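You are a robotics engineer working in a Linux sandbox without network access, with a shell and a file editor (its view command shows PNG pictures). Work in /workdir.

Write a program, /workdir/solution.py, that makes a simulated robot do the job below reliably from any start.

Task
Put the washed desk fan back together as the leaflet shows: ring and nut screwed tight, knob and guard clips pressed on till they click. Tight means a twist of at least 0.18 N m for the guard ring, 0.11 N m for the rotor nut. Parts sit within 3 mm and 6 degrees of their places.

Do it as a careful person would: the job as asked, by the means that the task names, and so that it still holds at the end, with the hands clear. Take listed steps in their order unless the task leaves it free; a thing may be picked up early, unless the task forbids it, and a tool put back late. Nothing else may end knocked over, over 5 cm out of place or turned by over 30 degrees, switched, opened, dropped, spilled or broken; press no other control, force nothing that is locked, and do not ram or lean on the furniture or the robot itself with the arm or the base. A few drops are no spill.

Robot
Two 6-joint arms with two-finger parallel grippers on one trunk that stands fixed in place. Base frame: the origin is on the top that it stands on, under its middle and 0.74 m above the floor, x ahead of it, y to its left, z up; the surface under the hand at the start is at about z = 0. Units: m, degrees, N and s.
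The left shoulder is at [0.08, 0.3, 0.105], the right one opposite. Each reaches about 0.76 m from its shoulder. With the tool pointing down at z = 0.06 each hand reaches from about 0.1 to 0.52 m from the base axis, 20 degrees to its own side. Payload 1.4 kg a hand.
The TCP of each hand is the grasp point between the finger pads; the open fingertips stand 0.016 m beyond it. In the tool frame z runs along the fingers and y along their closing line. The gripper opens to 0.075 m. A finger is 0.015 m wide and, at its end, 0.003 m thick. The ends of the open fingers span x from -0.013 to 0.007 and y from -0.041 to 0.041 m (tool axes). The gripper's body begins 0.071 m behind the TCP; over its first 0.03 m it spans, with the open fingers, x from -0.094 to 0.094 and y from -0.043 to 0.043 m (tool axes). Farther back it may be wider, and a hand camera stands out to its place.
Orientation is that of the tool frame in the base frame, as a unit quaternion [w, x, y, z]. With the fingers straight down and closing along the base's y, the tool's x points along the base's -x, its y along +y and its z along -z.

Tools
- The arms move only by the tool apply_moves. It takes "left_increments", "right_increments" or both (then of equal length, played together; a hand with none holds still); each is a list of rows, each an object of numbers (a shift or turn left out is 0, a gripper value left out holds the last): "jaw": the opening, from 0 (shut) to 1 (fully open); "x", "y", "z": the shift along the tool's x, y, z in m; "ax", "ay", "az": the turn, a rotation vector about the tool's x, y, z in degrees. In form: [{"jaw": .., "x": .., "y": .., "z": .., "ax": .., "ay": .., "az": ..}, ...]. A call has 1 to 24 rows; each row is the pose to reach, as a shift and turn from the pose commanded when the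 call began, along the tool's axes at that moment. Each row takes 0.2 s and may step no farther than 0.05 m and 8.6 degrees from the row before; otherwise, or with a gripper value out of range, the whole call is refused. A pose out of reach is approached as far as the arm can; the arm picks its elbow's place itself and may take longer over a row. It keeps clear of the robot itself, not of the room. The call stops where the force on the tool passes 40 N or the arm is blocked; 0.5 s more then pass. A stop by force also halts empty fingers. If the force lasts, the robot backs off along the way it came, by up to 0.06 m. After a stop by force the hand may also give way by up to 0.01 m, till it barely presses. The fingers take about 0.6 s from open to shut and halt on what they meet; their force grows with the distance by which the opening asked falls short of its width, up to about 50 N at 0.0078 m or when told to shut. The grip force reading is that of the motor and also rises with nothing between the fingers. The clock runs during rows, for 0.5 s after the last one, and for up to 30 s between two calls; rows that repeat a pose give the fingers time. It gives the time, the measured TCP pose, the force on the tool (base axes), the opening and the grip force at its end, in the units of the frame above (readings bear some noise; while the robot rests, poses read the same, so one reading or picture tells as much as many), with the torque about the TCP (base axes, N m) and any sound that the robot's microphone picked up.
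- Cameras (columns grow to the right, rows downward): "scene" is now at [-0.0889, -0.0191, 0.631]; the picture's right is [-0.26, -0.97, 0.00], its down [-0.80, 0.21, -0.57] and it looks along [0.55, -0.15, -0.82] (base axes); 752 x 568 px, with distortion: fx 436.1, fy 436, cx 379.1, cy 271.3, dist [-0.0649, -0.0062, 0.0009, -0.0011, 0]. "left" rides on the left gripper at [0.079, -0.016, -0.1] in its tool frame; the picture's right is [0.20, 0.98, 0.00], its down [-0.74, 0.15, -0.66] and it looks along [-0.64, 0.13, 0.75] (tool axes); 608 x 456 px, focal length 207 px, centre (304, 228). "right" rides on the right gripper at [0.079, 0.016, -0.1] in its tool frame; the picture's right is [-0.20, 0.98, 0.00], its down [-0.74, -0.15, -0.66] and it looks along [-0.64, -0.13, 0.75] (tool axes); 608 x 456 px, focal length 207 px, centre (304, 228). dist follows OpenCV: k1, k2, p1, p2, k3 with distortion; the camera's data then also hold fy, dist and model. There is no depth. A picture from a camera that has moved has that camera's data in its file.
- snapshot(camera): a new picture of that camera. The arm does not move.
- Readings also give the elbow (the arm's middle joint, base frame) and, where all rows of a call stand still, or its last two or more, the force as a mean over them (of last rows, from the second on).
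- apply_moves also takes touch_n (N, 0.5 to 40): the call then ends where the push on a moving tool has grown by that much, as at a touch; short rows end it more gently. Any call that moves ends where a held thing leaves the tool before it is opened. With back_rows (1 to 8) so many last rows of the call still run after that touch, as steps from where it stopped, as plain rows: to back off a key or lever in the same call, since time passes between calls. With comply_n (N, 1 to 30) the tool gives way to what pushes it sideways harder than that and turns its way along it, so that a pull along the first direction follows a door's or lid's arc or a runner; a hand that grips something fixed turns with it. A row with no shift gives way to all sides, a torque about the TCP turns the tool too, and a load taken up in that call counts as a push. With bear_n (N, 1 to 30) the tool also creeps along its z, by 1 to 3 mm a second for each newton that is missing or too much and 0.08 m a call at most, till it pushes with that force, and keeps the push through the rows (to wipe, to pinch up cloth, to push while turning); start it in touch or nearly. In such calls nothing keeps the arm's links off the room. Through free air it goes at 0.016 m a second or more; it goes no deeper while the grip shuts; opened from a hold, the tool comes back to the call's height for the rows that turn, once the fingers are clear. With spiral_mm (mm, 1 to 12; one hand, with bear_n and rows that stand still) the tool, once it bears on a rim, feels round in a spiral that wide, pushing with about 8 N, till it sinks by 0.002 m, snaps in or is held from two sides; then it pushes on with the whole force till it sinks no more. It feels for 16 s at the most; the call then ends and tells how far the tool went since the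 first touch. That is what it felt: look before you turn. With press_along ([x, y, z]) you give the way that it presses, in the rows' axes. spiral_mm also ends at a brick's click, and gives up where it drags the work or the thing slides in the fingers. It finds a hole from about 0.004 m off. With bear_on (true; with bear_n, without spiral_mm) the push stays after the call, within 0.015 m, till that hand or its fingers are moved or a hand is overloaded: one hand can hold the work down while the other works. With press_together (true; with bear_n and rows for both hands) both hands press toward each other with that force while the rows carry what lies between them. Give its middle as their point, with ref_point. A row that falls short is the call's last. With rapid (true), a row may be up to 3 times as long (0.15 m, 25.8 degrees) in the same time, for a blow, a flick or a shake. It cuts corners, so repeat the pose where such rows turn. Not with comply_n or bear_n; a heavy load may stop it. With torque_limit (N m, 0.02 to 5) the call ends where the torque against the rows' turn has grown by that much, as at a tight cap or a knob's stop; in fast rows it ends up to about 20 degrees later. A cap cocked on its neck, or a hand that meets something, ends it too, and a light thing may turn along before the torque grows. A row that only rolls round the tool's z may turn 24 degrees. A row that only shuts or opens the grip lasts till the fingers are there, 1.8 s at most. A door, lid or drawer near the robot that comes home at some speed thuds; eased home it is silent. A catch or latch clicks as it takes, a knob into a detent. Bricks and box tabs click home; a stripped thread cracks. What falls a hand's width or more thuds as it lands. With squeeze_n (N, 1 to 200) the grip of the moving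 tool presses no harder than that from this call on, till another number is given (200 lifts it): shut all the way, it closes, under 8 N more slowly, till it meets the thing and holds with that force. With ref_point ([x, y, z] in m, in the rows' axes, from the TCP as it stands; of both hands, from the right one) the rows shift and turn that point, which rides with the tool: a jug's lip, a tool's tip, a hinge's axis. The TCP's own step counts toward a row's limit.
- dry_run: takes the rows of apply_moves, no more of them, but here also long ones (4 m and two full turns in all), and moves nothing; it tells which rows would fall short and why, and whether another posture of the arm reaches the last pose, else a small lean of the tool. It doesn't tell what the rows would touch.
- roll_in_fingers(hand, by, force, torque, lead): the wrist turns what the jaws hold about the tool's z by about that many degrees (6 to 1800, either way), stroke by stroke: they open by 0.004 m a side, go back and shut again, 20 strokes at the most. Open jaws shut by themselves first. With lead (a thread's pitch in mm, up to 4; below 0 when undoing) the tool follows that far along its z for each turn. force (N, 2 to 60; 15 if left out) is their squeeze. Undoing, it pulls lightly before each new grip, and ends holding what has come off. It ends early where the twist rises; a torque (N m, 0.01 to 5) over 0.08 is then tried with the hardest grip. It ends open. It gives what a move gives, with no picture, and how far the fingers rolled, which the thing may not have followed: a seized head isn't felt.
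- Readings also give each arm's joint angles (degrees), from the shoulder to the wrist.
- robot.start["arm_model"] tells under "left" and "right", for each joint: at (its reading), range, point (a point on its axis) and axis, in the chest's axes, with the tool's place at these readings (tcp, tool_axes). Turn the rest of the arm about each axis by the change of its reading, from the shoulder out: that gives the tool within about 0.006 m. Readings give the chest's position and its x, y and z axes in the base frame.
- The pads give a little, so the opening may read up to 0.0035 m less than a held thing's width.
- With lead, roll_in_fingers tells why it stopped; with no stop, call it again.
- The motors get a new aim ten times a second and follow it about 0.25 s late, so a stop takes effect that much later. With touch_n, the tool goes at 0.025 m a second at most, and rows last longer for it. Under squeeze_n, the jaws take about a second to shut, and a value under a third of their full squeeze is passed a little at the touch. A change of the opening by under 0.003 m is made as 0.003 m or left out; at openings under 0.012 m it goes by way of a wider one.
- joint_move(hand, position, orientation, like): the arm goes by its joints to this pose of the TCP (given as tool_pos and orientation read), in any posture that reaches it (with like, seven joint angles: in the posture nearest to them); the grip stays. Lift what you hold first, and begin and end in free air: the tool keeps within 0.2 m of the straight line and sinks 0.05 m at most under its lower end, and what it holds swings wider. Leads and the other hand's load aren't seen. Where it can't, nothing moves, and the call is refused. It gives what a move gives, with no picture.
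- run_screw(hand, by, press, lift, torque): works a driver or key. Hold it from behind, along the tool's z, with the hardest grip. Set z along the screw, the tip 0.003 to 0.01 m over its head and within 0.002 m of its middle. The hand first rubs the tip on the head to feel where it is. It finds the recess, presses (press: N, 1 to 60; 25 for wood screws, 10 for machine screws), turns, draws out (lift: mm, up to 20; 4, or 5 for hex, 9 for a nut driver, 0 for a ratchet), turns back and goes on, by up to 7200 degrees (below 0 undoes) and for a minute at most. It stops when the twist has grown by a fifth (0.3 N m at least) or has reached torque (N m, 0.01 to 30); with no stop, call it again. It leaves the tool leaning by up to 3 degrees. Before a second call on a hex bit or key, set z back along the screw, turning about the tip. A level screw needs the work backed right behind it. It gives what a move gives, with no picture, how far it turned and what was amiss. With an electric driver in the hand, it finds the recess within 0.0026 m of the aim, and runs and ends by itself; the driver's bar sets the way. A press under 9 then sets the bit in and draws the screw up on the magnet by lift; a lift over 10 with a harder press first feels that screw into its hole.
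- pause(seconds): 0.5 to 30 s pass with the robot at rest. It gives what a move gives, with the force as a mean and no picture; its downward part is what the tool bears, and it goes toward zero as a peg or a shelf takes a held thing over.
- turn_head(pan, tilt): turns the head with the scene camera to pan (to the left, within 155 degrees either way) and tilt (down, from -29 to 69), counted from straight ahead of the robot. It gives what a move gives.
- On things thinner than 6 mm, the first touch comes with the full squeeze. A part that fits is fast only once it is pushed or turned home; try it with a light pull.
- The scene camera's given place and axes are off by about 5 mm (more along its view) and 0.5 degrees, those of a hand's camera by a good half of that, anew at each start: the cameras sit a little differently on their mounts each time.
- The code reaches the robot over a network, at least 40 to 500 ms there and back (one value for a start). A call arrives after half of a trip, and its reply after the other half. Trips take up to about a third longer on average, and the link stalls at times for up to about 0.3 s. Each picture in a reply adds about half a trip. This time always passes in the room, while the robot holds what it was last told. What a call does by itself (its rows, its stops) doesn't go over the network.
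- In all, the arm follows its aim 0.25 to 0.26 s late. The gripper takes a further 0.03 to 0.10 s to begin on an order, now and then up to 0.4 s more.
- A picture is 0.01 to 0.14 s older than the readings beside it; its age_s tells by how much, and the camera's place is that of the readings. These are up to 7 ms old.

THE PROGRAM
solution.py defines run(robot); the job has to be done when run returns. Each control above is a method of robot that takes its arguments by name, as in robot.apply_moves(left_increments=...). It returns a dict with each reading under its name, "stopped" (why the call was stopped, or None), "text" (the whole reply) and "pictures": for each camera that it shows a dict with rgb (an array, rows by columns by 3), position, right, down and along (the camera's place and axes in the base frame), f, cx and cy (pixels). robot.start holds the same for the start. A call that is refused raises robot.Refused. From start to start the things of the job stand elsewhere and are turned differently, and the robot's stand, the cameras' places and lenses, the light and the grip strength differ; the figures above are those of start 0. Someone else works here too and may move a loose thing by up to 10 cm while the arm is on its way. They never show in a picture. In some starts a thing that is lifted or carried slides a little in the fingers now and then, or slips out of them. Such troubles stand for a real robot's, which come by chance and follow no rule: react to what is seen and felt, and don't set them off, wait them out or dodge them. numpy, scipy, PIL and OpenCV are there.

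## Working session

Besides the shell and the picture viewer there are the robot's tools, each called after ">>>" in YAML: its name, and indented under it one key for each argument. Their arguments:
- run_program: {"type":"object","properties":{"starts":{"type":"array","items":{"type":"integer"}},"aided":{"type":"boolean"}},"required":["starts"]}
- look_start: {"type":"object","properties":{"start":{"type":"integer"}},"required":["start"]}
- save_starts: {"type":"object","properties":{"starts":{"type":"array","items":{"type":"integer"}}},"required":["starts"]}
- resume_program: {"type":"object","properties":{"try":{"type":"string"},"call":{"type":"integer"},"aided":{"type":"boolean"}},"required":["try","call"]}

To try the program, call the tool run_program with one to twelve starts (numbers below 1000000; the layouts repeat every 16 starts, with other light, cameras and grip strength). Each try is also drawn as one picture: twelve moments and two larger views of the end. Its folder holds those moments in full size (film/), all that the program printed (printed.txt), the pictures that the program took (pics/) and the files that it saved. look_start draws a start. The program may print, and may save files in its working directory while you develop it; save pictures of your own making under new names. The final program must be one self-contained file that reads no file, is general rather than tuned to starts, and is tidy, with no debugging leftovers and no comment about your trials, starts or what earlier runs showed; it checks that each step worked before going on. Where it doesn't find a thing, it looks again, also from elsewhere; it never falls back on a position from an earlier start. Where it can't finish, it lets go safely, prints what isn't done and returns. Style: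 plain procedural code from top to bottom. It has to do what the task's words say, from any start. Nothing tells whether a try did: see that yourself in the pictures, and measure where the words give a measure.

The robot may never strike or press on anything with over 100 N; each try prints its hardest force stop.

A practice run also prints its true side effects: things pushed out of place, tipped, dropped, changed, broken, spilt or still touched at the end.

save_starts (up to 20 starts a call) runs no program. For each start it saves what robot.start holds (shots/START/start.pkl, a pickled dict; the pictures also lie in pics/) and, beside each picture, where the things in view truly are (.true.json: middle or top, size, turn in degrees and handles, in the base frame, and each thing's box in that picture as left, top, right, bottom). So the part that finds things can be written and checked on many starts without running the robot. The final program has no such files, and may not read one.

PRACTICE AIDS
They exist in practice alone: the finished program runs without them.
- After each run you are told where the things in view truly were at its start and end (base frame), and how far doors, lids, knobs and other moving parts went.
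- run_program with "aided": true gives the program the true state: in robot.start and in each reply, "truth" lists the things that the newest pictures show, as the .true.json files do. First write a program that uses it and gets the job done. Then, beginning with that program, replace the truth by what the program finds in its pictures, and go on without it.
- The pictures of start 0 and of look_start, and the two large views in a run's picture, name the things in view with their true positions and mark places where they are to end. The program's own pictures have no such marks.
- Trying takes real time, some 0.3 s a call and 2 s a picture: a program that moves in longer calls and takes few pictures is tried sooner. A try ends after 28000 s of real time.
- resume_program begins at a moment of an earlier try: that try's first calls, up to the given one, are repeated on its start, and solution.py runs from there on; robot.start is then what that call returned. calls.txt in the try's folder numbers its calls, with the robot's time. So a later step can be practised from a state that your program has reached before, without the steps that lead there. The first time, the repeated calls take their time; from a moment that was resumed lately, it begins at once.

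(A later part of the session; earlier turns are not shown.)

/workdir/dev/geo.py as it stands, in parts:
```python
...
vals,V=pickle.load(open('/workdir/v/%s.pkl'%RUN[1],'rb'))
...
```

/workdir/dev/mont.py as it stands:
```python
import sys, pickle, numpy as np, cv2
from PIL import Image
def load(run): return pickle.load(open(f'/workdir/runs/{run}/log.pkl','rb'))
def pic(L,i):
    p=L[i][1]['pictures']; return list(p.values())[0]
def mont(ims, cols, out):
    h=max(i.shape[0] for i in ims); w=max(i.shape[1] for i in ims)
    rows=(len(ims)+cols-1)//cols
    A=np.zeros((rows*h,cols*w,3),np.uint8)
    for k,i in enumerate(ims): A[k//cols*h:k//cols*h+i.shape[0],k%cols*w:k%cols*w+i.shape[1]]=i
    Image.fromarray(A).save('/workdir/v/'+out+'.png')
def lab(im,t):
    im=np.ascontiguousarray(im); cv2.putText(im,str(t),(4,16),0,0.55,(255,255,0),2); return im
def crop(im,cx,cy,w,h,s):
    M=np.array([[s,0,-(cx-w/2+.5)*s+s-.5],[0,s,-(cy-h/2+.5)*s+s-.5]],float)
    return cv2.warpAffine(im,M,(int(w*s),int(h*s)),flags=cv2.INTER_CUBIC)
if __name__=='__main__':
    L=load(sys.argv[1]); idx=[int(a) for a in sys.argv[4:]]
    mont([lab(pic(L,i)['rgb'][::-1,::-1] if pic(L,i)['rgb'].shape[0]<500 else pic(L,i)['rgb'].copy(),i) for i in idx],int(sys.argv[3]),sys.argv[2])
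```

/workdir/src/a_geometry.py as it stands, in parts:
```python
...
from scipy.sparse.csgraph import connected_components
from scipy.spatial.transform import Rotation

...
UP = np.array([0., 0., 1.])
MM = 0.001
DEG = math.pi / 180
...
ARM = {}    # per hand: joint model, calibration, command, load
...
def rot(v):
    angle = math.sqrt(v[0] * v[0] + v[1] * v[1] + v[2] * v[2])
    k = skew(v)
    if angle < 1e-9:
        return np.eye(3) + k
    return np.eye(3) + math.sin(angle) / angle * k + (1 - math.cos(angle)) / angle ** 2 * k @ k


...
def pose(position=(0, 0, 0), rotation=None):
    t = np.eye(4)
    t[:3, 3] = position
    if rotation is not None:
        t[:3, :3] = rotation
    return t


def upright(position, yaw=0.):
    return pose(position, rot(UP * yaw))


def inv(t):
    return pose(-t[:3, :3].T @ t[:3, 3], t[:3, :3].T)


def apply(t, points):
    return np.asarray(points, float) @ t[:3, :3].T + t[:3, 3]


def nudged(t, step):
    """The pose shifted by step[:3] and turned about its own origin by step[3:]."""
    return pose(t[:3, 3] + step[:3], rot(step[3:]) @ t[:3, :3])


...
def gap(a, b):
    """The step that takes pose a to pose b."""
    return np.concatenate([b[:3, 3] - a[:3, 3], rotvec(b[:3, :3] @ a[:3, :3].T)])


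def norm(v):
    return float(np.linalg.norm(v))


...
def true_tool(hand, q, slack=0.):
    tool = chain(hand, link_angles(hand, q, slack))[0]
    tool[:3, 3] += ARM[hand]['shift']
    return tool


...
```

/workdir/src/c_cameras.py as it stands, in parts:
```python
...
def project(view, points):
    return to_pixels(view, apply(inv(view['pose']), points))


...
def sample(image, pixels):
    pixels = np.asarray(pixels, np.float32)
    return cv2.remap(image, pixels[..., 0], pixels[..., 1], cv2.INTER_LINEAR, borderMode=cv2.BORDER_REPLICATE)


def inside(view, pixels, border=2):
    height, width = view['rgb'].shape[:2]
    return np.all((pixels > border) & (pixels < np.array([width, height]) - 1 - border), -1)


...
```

View /workdir/v/a.png

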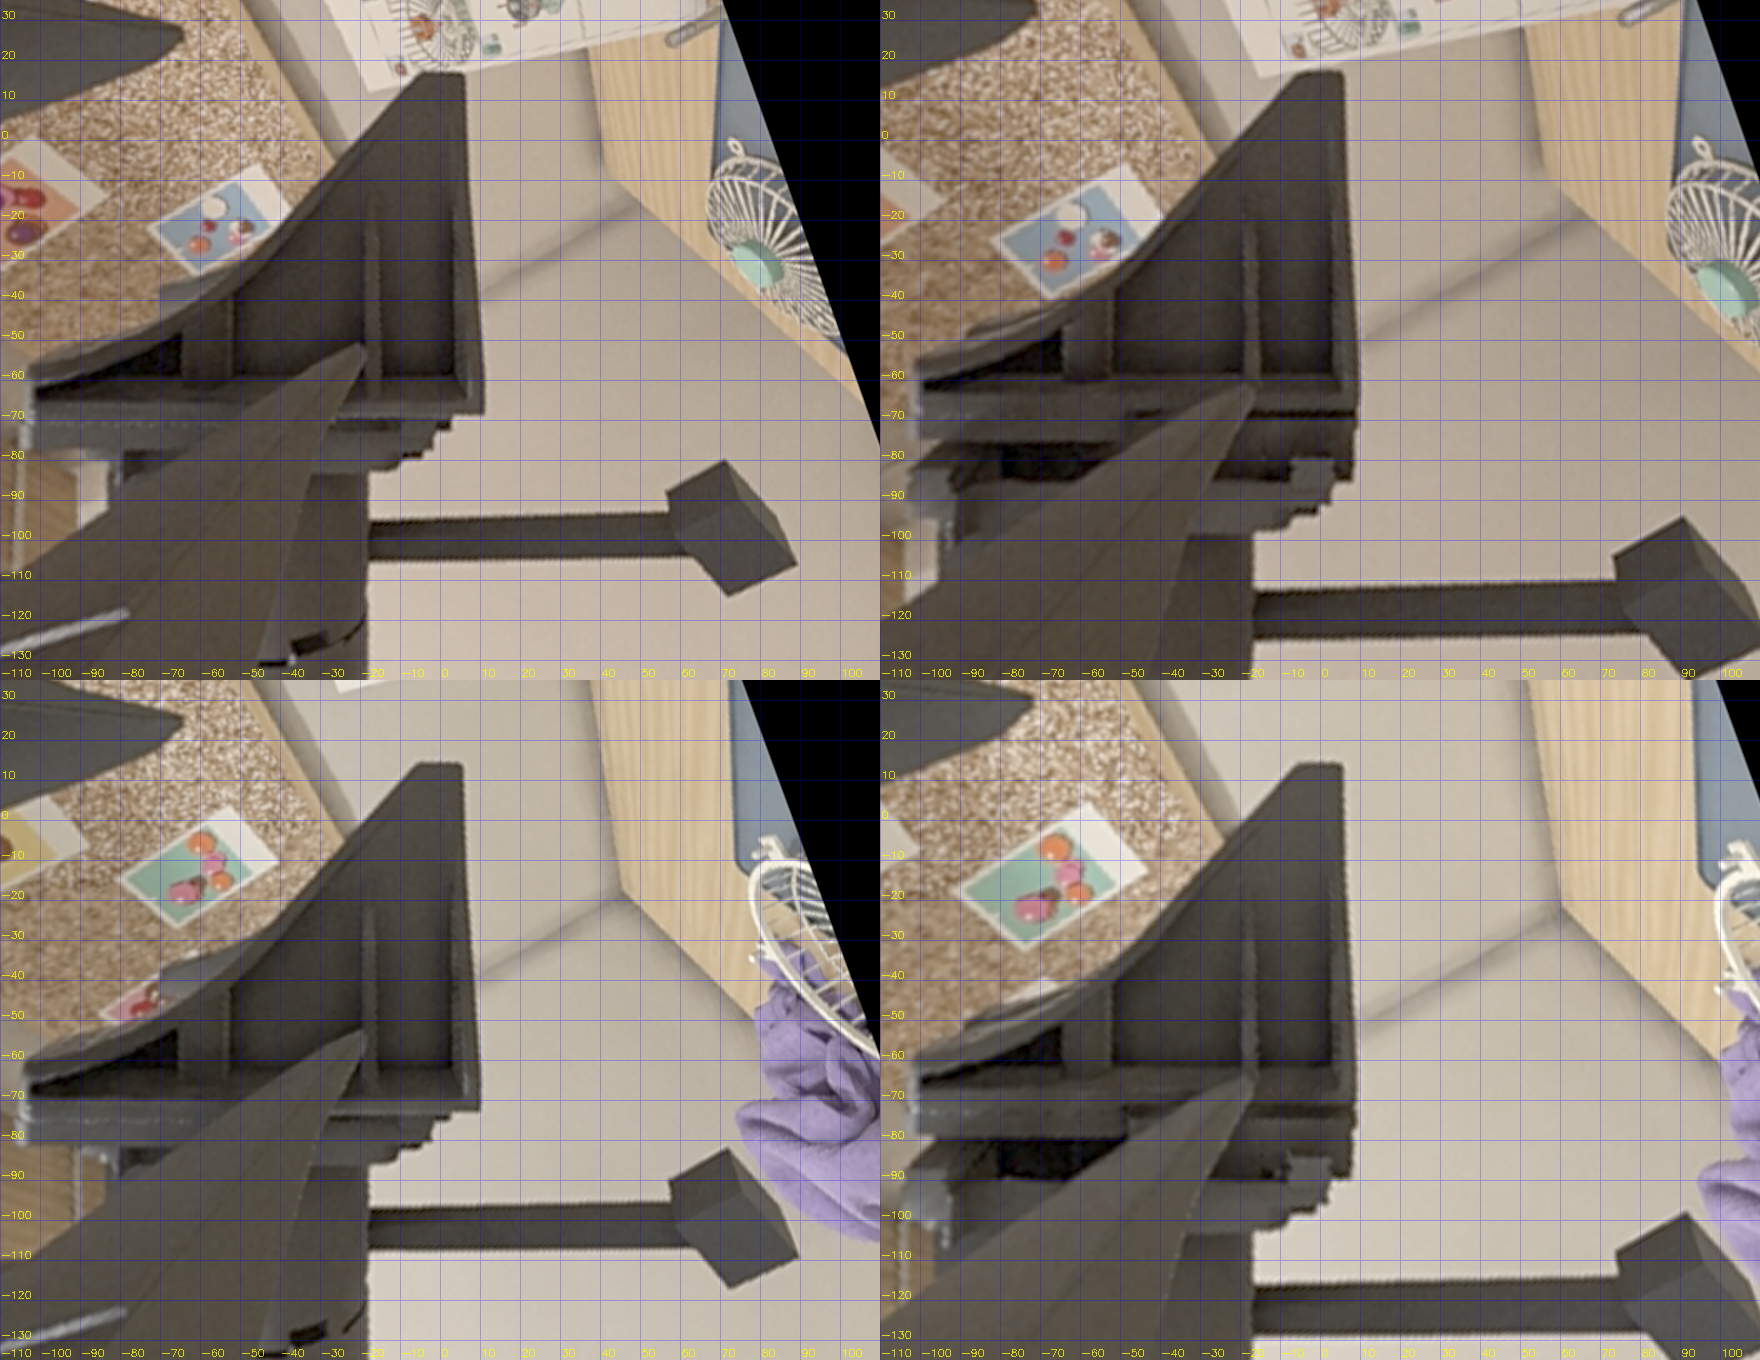

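```bash
cd /workdir && sed -i 's/^from scipy.spatial.transform import Rotation/from scipy.spatial import ConvexHull\nfrom scipy.spatial.transform import Rotation/' src/a_geometry.py && cat > src/d_shapes.py <<'EOF'


# ------------------------------------------------------------------ shapes
# A shape is made of convex solids, sharp edges and wires. Its origin is the middle of its
# underside; the body's lies under the motor, with x toward the knob. Sizes are given in mm.

def circle(radius, centre=(0, 0), count=0):
    angles = np.linspace(0, 2 * math.pi, count or int(np.clip(3 * radius, 24, 128)), endpoint=False)
    return np.c_[np.cos(angles), np.sin(angles)] * radius + centre


def square(half, count=12):
    side = np.c_[np.full(count, half), np.linspace(-half, half, count + 2)[1:-1]]
    return np.vstack([side @ rot(UP * k * math.pi / 2)[:2, :2].T for k in range(4)])


def corners(x0, x1, half, yaw=0.):
    return np.array([[x0, -half], [x1, -half], [x1, half], [x0, half]]) @ rot(UP * yaw)[:2, :2].T


def at_height(outline, z):
    return np.c_[outline, np.full(len(outline), z)] * MM


def solid(colour, points):
    planes = ConvexHull(points).equations
    return dict(colour=colour, points=points, planes=planes[np.unique(planes.round(4), axis=0, return_index=True)[1]],
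                centre=points.mean(0), radius=np.linalg.norm(points - points.mean(0), axis=1).max())


def slab(colour, outline, z0, z1):
    return solid(colour, np.vstack([at_height(outline, z0), at_height(outline, z1)]))


def lathe(colour, profile, centre=(0, 0)):
    count = len(circle(max(r for r, _ in profile)))
    return solid(colour, np.vstack([at_height(circle(r, centre, count), z) for r, z in profile]))


def edge(outline, z, side=1, face=1):
    """Where a level face (up 1, down -1) meets a wall (outer 1, inner -1): points, tangents and both normals."""
    points = at_height(outline, z)
    ahead, behind = np.roll(points, -1, 0) - points, points - np.roll(points, 1, 0)
    straight = np.abs(np.linalg.norm(ahead, axis=1) - np.linalg.norm(behind, axis=1)) < 1e-6
    along = (ahead + behind) / np.linalg.norm(ahead + behind, axis=1)[:, None]
    return np.stack([points, along, side * np.cross(along, UP), np.tile(face * UP, (len(points), 1))], 1)[straight]


def hoop(radius, z):
    return edge(circle(radius), z)[:, :2]


def spokes(inner, outer, count):
    """Thirty-two wires between two (radius, height) places."""
    profile = np.linspace(inner, outer, count) * MM
    points = np.c_[profile[:, 0], np.zeros(count), profile[:, 1]]
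    one = np.stack([points, np.tile((points[-1] - points[0]) / norm(points[-1] - points[0]), (count, 1))], 1)
    return np.vstack([one @ rot(UP * (k + 0.5) * math.pi / 16).T for k in range(32)])


def shape(solids, edges=(), wires=(), folds=0):
    """Folds: in how many turns about its axis the shape looks the same; 0 for any turn."""
    return dict(solids=solids, edges=np.vstack([np.zeros((0, 4, 3)), *edges]),
                wires=np.vstack([np.zeros((0, 2, 3)), *wires]), folds=folds)


def base_outline(inset):
    return np.vstack([circle(r - inset, (x, s * y), 48) for s in (1, -1) for x, y, r in ((113, 23.5, 30), (-26, 30.5, 40))])


def blade(yaw):
    outline = np.array([[15, -8, 6], [15, 10, 20], [45, -24, 3], [45, 26, 24], [70, -14, 6], [70, 16, 20]]) * MM
    return solid(None, np.vstack([outline, outline - UP * 2 * MM]) @ rot(UP * yaw).T)


KNOB_PIN = np.array([112., 0.])
LUGS = [math.pi / 4 + k * math.pi / 2 for k in range(4)]
PINS = [99.5 * np.array([math.cos(a), math.sin(a)]) for a in LUGS]
SHAPES = {
    'body': shape(
        [solid('green', np.vstack([at_height(base_outline(i), z) for i, z in ((0, 2), (0, 12), (1.2, 14.8), (4, 16))])),
         lathe('green', [(27, 30), (35, 45), (36, 55), (36, 99)]),
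         *[slab(None, corners(-13, 13, 5) + (0, y), 16, 77) for y in (-45, 45)],
         *[slab(None, corners(-12, 12, 12) + (0, y), 53, 77) for y in (-46, 46)],
         slab('cream', corners(-15, 15, 15), 99, 102), lathe('cream', [(13, 102), (13, 114.5), (11, 116)]),
         lathe('steel', [(6.5, 116), (6.5, 121)]), lathe('steel', [(4, 121), (4, 162.5), (3, 163.5)]),
         lathe('steel', [(3, 16), (3, 26), (2, 27)], KNOB_PIN)],
        [edge(circle(36), 99), edge(square(15), 102), edge(circle(6.5), 121)], folds=1),
    'knob': shape([lathe('cream', [(13, 0), (13, 14.3), (10.5, 16)])], [edge(circle(13), 14.3)]),
    'rear guard': shape(
        [part for a, pin in zip(LUGS, PINS) for part in
         (slab('cream', corners(89, 108, 8, a), 39, 45), lathe('cream', [(3, 45), (3, 59), (1.5, 61)], pin))],
        [edge(square(27.5, 16), 3), edge(square(15.5), 3, -1), edge(square(15.5), 0, -1, -1),
         edge(circle(90), 45), edge(circle(84), 45, -1), edge(circle(90), 38, 1, -1), edge(circle(84), 38, -1, -1)],
        [spokes((42, 3.5), (77, 9), 6), spokes((83.5, 15), (86.5, 34), 4), hoop(83, 10)], folds=4),
    'ring': shape([lathe('orange', [(21.5, 0), (21.5, 12)])], [edge(circle(21.3), 12), edge(circle(13.2), 12, -1)]),
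    'rotor': shape([lathe('green', [(17.5, 0), (17.5, 30)]), *[blade(a) for a in LUGS]],
                   [edge(circle(17.5), 30), edge(circle(4.2), 30, -1)], folds=4),
    'nut': shape([lathe('orange', [(14, 0), (14, 13), (11, 17), (5, 18.5)])], [edge(circle(14), 13)]),
    'front guard': shape(
        [lathe('green', [(22, 28), (22, 41.5), (19.5, 43.5)]), *[lathe('cream', [(8.5, 0), (8.5, 3)], pin) for pin in PINS]],
        [edge(circle(22), 41.5), edge(circle(90), 4), edge(circle(90), 0, 1, -1), *[edge(circle(4, pin), 3, -1) for pin in PINS]],
        [spokes((32, 27), (77, 18.5), 7), spokes((86, 7), (84, 14), 2), hoop(83, 17.5)], folds=4),
    'clip': shape([lathe('green', [(7, 0), (7, 13.4), (5, 15)])], [edge(circle(7), 13.4)]),
}


def gripper_solids(opening):
    """The fingers and the palm in the tool frame, a little oversize, for what they hide."""
    inner = [(-7, -1, 17.5), (7.5, -1, 17.5), (-46, -1, -26), (-70, -1, -60), (10.5, -1, -68)]
    outer = [(-7, 4.5, 17.5), (7.5, 4.5, 17.5), (-46, 16, -26), (-70, 22, -68), (10.5, 22, -68)]
    finger = np.array(inner + outer) * MM + [0, opening / 2, 0]
    return [solid(None, finger), solid(None, finger * [1, -1, 1]), slab(None, corners(-100, 11, 52), -105, -57)]
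EOF
cat > src/e_fitting.py <<'EOF'


# ----------------------------------------------------------------- fitting
# A thing is a dict with its kind, its pose and its doubt: how far that pose may be off, along
# and about the base axes. Fitting moves things till their outlines lie on the pictures' edges.

def thing(kind, place, across=3 * MM, up=1.5 * MM, lean=0.3 * DEG, turn=2 * DEG):
    return dict(kind=kind, pose=place, doubt=np.array([across, across, up, lean, lean, turn]))


def colour_share(rgb, colour):
    """From 0 to 1, how much these pixels look like the colour."""
    r, g, b = np.moveaxis(np.log(np.asarray(rgb, np.float32) + 6), -1, 0)
    if colour == 'green':
        value = (np.minimum(g - r, g - b) - 0.05) / 0.08
    elif colour == 'orange':
        value = (r - g - 0.42) / 0.2
    else:
        value = np.minimum((r - g + 0.04) / 0.06, (0.33 - r + g) / 0.1)
    return np.clip(value + 0.5, 0, 1)


def blockers(view, things):
    """The solids that may hide something in this view, each with its pose."""
    found = [(t['pose'], s) for t in things for s in SHAPES[t['kind']]['solids']]
    for hand, (q, slack, opening) in view['arms'].items():
        if (hand, 'solids') not in view:
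            view[hand, 'solids'] = gripper_solids(opening)
        own = view['pose'] @ inv(ARM[hand]['camera'] @ ARM[hand]['mount'])
        tool = own if hand == view['name'] else true_tool(hand, q, slack)
        found += [(tool, s) for s in view[hand, 'solids']]
    return found


def unhidden(eye, points, solids, own):
    """Whether each point is seen from the eye. Own names the solid whose outline it is part of."""
    seen = np.ones(len(points), bool)
    length = np.linalg.norm(points - eye, axis=1)
    ways = (points - eye) / length[:, None]
    for place, s in solids:
        centre = apply(place, s['centre']) - eye
        near = np.flatnonzero(seen & (centre @ centre - (ways @ centre) ** 2 < s['radius'] ** 2) & (own != id(s)))
        normals = s['planes'][:, :3] @ place[:3, :3].T
        rate = ways[near] @ normals.T
        cross = -(normals @ (eye - place[:3, 3]) + s['planes'][:, 3]) / np.where(np.abs(rate) < 1e-9, 1e-9, rate)
        enter, leave = np.where(rate < 0, cross, 0).max(1), np.where(rate < 0, 9, cross).min(1)
        seen[near] = np.minimum(leave, length[near]) - enter < np.where(leave > length[near] - MM, 1.2 * MM, 0.)
    return seen


def outline_of(view, place, s, spacing):
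    """Points and tangents round a solid's silhouette."""
    local = apply(inv(view['pose']) @ place, s['points'])
    if local[:, 2].min() < 0.005:
        return np.zeros((0, 2, 3))
    flat = local[:, :2] / local[:, 2:] * view['f']
    order = cv2.convexHull(flat.astype(np.float32), returnPoints=False).ravel()
    order = np.append(order, order[0])
    way = np.append(0, np.cumsum(np.linalg.norm(np.diff(flat[order], axis=0), axis=1) + 1e-9))
    stops = np.linspace(0, way[-1], int(np.clip(way[-1] / spacing, 12, 240)), endpoint=False)
    k = np.searchsorted(way, stops, 'right') - 1
    a, b = s['points'][order[k]], s['points'][order[k + 1]]
    points = a + (b - a) * ((stops - way[k]) / np.diff(way)[k])[:, None]
    return np.stack([points, (b - a) / np.linalg.norm(b - a, axis=1)[:, None]], 1)


def traces(view, item, solids, spacing=2.5):
    """The visible points of a thing's outlines, edges and wires, with their normals in the picture."""
    form, place, eye = SHAPES[item['kind']], item['pose'], view['pose'][:3, 3]
    to_eye = apply(inv(place), eye) - form['edges'][:, 0]
    facing = np.einsum('nkj,nj->nk', form['edges'][:, 2:], to_eye / np.linalg.norm(to_eye, axis=1)[:, None]).max(1) > 0.05
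    groups = [('edge', 0, form['edges'][facing, :2]), ('wire', 0, form['wires'])]
    groups += [(s['colour'], id(s), outline_of(view, place, s, spacing)) for s in form['solids'] if s['colour']]
    rows = np.vstack([g[2] for g in groups])
    sort, own = (np.repeat([g[k] for g in groups], [len(g[2]) for g in groups]) for k in (0, 1))
    points = apply(place, rows[:, 0])
    pixels = project(view, points)
    along = project(view, points + 1e-4 * rows[:, 1] @ place[:3, :3].T) - pixels
    along /= np.linalg.norm(along, axis=1)[:, None] + 1e-12
    depth = apply(inv(view['pose']), points)[:, 2]
    keep = inside(view, pixels, 3) & (depth > 0.02)
    keep[keep] = unhidden(eye, points[keep], solids, own[keep])
    last = len(keep) - 1 - np.unique(np.round(pixels[::-1] / 1.5) @ [1, 4096], return_index=True)[1]
    keep &= np.isin(np.arange(len(keep)), last) | (own != 0)
    return dict(local=rows[keep, 0], points=points[keep], pixels=pixels[keep], sort=sort[keep], own=own[keep],
                normals=along[keep, ::-1] * [1, -1], scale=view['f'][0] / depth[keep])


def find_edges(view, trace, span):
    """For each traced point: how far along its normal the picture's edge lies, and how clear it is."""
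    if 'smooth' not in view:
        view['smooth'] = cv2.GaussianBlur(view['rgb'].astype(np.float32), (0, 0), 0.6)
    steps = np.arange(-span - 4, span + 4.1, 0.5)
    line = trace['pixels'][:, None] + steps[:, None] * trace['normals'][:, None]
    sideways = trace['normals'][:, None, ::-1] * [1, -1]
    profile = sum(sample(view['smooth'], line + k * sideways) for k in (-1, 0, 1)) / 3
    shifted = lambda k: profile[:, 8 + k:len(steps) - 8 + k]
    level = np.sqrt(shifted(0).mean(2) + 25)
    strength = np.linalg.norm(shifted(1) - shifted(-1), axis=2) / level
    for colour in ('green', 'orange', 'cream'):
        rows = trace['sort'] == colour
        within, beyond = colour_share(shifted(-4)[rows], colour), colour_share(shifted(4)[rows], colour)
        strength[rows] *= (0.15 + 0.85 * within) * (1 - 0.4 * beyond * (colour != 'cream'))
    for k, rows in ((3, trace['scale'] < 1000), (5, trace['scale'] >= 1000)):
        rows = rows & (trace['sort'] == 'wire')
        ridge = (2 * shifted(0) - shifted(k) - shifted(-k))[rows].mean(2)
        strength[rows] = np.maximum(ridge - 0.3 * np.abs(shifted(k) - shifted(-k))[rows].mean(2), 0) / level[rows]
    steps, before, here, after = steps[9:-9], strength[:, :-2], strength[:, 1:-1], strength[:, 2:]
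    merit = np.sqrt(here) * ((here >= before) & (here > after)) * np.exp(-0.5 * (steps / (0.6 * span)) ** 2)
    rows, best = np.arange(len(merit)), merit.argmax(1)
    before, here, after = before[rows, best], here[rows, best], after[rows, best]
    offset = steps[best] + np.clip(0.25 * (after - before) / np.maximum(2 * here - before - after, 1e-6), -0.25, 0.25)
    return offset, np.clip((here - 0.25) / 0.9, 0, 1) * (merit[rows, best] > 0)


def fit(views, things, others=(), spans=(5, 4, 3, 2, 2), sway=(0.4 * MM, 0.08 * DEG)):
    """Refines the things' poses, and a little the views'. Each thing is told how well it fits and how sure it is."""
    views = [dict(view) for view in views]
    movers = list(things) + views
    first = [m['pose'] for m in movers]
    doubt = np.concatenate([t['doubt'] for t in things] + [np.repeat(sway, 3) for _ in views])
    for span in spans:
        rows, misses, weights, owners = [np.zeros((0, len(doubt)))], [[]], [[]], [[]]
        for v, view in enumerate(views, len(things)):
            solids = blockers(view, list(things) + list(others))
            for k, item in enumerate(things):
                trace = traces(view, item, solids)
                points = trace['points']
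                if len(points) < 4:
                    continue
                offset, clarity = find_edges(view, trace, span)
                slope = np.stack([((project(view, points + e) - trace['pixels']) * trace['normals']).sum(1)
                                  for e in 1e-5 * np.eye(3)], 1) / 1e-5
                j = np.zeros((len(points), len(doubt)))
                j[:, 6 * k:6 * k + 6] = np.c_[slope, np.cross(points - item['pose'][:3, 3], slope)]
                j[:, 6 * v:6 * v + 6] = -np.c_[slope, np.cross(points - view['pose'][:3, 3], slope)]
                rows, misses = rows + [j], misses + [offset]
                weights, owners = weights + [clarity], owners + [np.full(len(points), k)]
        j, miss, clarity, owner = (np.concatenate(a) for a in (rows, misses, weights, owners))
        drift = np.concatenate([gap(a, m['pose']) for a, m in zip(first, movers)])
        step = np.zeros(len(doubt))
        for width in (0.6 * span, 0.4 * span, 0.25 * span, 0.25 * span):
            weight = clarity / (1 + ((miss - j @ step) / width) ** 2) ** 2 / max(1., 0.3 * span) ** 2
            spread = np.linalg.inv(j.T * weight @ j + np.diag(doubt ** -2.))
            step = spread @ (j.T * weight @ miss - drift / doubt ** 2)
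        for mover, s in zip(movers, step.reshape(-1, 6)):
            mover['pose'] = nudged(mover['pose'], s)
    hit = (np.abs(miss - j @ step) < 0.8) * np.minimum(1, 3 * clarity)
    for k, item in enumerate(things):
        item.update(fits=hit[owner == k].sum() / max(20, (owner == k).sum()), seen=int((owner == k).sum()),
                    spread=spread[6 * k:6 * k + 6, 6 * k:6 * k + 6])
    return views


def edge_field(view, blur):
    """Per pixel, how surely an edge runs there and which way: the structure tensor, normalised."""
    if ('field', blur) not in view:
        image = np.sqrt(cv2.GaussianBlur(view['rgb'].astype(np.float32), (0, 0), 0.7) + 15)
        gx, gy = (cv2.Sobel(image, cv2.CV_32F, *d) / 8 for d in ((1, 0), (0, 1)))
        parts = np.stack([(gx * gx - gy * gy).sum(2), 2 * (gx * gy).sum(2), (gx * gx + gy * gy).sum(2)], 2)
        parts = parts[..., :2] / (parts[..., 2:] + 0.3 ** 2)
        view['field', blur] = cv2.GaussianBlur(parts, (0, 0), blur)
    return view['field', blur]


def scores(view, item, steps, blur, others=()):
    """How well the thing's traces lie on edges of the picture after each of these steps."""
    trace = traces(view, item, blockers(view, [item, *others]))
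    pick = np.unique(np.linspace(0, len(trace['points']) - 1, 300).astype(int))[:len(trace['points'])]
    if len(pick) < 8:
        return np.zeros(len(steps))
    arms, (nx, ny) = trace['points'][pick] - item['pose'][:3, 3], trace['normals'][pick].T
    pixels = project(view, trace['points'][pick] + steps[:, None, :3] + np.cross(steps[:, None, 3:], arms))
    field = sample(edge_field(view, blur), pixels) * inside(view, pixels)[..., None]
    return (field[..., 0] * (nx * nx - ny * ny) + field[..., 1] * 2 * nx * ny).mean(1)


def search(views, item, others=()):
    """Moves the thing to the place within its doubt where it lies best on the pictures' edges."""
    draws = np.random.default_rng(0).standard_normal((600, 6)) * item['doubt']
    draws[0] = 0
    for size, blur in ((1., 3.), (0.4, 1.5), (0.15, 1.)):
        merit = sum(scores(view, item, draws * size, blur, others) for view in views)
        item['pose'] = nudged(item['pose'], size * draws[merit.argmax()])
    return item
EOF
cat >> dev/geo.py <<'EOF'
def overlay(view, things, others=(), size=500, pad=12, span=3, box=None):
    S=blockers(view,list(things)+list(others)); TR=[traces(view,t,S) for t in things]; TR=[t for t in TR if len(t['points'])]
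    if not TR: return np.zeros((size,size,3),np.uint8)
    P=np.vstack([t['pixels'] for t in TR]); lo,hi=P.min(0)-pad,P.max(0)+pad; c=(lo+hi)/2; w=(hi-lo).max()
    if box is not None: c=project(view,box[0]); w=box[1]
    s=size/w; M=np.array([[s,0,size/2-c[0]*s],[0,s,size/2-c[1]*s]])
    if view['name']!='scene': M=np.array([[-s,0,size/2+c[0]*s],[0,-s,size/2+c[1]*s]])
    im=cv2.warpAffine(view['rgb'],M,(size,size),flags=cv2.INTER_CUBIC)
    for t in TR:
        off,cl=find_edges(view,t,span)
        for p,n,o,c_ in zip(t['pixels'],t['normals'],off,cl):
            a=M@[*p,1]; b=M@[*(p+n*o),1]
            if c_>0.15: cv2.line(im,tuple((a*16).astype(int)),tuple((b*16).astype(int)),(255,0,255),1,cv2.LINE_AA,4)
            cv2.circle(im,tuple((a*16).astype(int)),20,(0,0,255) if c_>0.15 else (255,0,0),-1,cv2.LINE_AA,4)
    return mont.lab(im,view.get('i',''))
NAMES={'desk fan body':'body','rear guard':'rear guard','fan rotor':'rotor','front guard':'front guard','speed knob':'knob','guard ring':'ring','rotor nut':'nut','guard clip':'clip'}
def true_pose(t):
    y=t['yaw']*DEG; p=np.array(t['centre']); p[2]=t['foot_top_z'][0]
    if t['name']=='desk fan body': y-=math.pi/2; p[:2]-=0.038*np.array([math.cos(y),math.sin(y)])
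    return upright(p,y)
EOF
cat > /tmp/t.py <<'EOF'
RUN=('009_start15','geo9'); exec(open('/workdir/dev/geo.py').read())
G={'rear guard':(44,46,48,50),'knob':(52,54,56,58),'ring':(60,62,64,66),'nut':(68,70,72,74),'body':(76,78,80,82,110,112,114,116),'rotor':(85,87,89,91),'front guard':(93,95,97,99),'clip':(101,103,105,107)}
ims={};R={}
for k,ids in G.items():
    vs=[V[i] for i in ids if i in V]
    c=[t for t in vs[1]['truth'] if NAMES.get(t['name'])==k]; c.sort(key=lambda t:norm(np.array(t['centre'])-true_tool(vs[1]['name'],vs[1]['arms'][vs[1]['name']][0])[:3,3]))
    T0=true_pose(c[0]); it=thing(k,nudged(T0,np.array([-0.008,0,0,0,0,0])),5*MM,2*MM); t0=time.time()
    search(vs,it); t1=time.time(); vv=fit(vs,[it]); print(k,gap(T0,it['pose'])*[1e3,1e3,1e3,57,57,57],'%.2f %d'%(it['fits'],it['seen']),'%.2f %.2f'%(t1-t0,time.time()-t1))
    ims[k]=[overlay(v,[it],size=450) for v in vv]; R[k]=(it,vv)
pickle.dump(R,open('/workdir/v/fit9.pkl','wb'))
mont.mont(ims['knob']+ims['ring']+ims['nut']+ims['clip'],4,'a')
mont.mont(ims['rear guard']+ims['front guard']+ims['rotor']+ims['body'][::2],4,'b')
EOF
python /tmp/t.py
```

```text
rear guard [-1.33  0.98  1.96 -0.08  0.33 -0.29] 0.65 3823 0.51 0.13
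knob [-0.92  1.42 -2.71 -0.5  -0.31 -3.42] 0.97 258 0.34 0.04
ring [-0.35  1.38 -2.78 -0.28 -0.59 -2.37] 0.91 565 0.39 0.04
nut [-0.52  1.31 -0.35 -0.71 -0.17  0.02] 0.90 270 0.34 0.04
body [ 4.39  1.68  2.07 -0.04  0.36 -0.05] 0.69 3466 1.06 0.22
rotor [-2.25  0.77 -1.56  0.19  0.37 -1.32] 0.63 363 0.35 0.04
front guard [-0.71  1.04  0.8   0.13  0.68  0.13] 0.66 2842 0.52 0.11
clip [-0.96  0.28 -3.63 -0.42 -0.48 -0.85] 0.89 160 0.32 0.03
```

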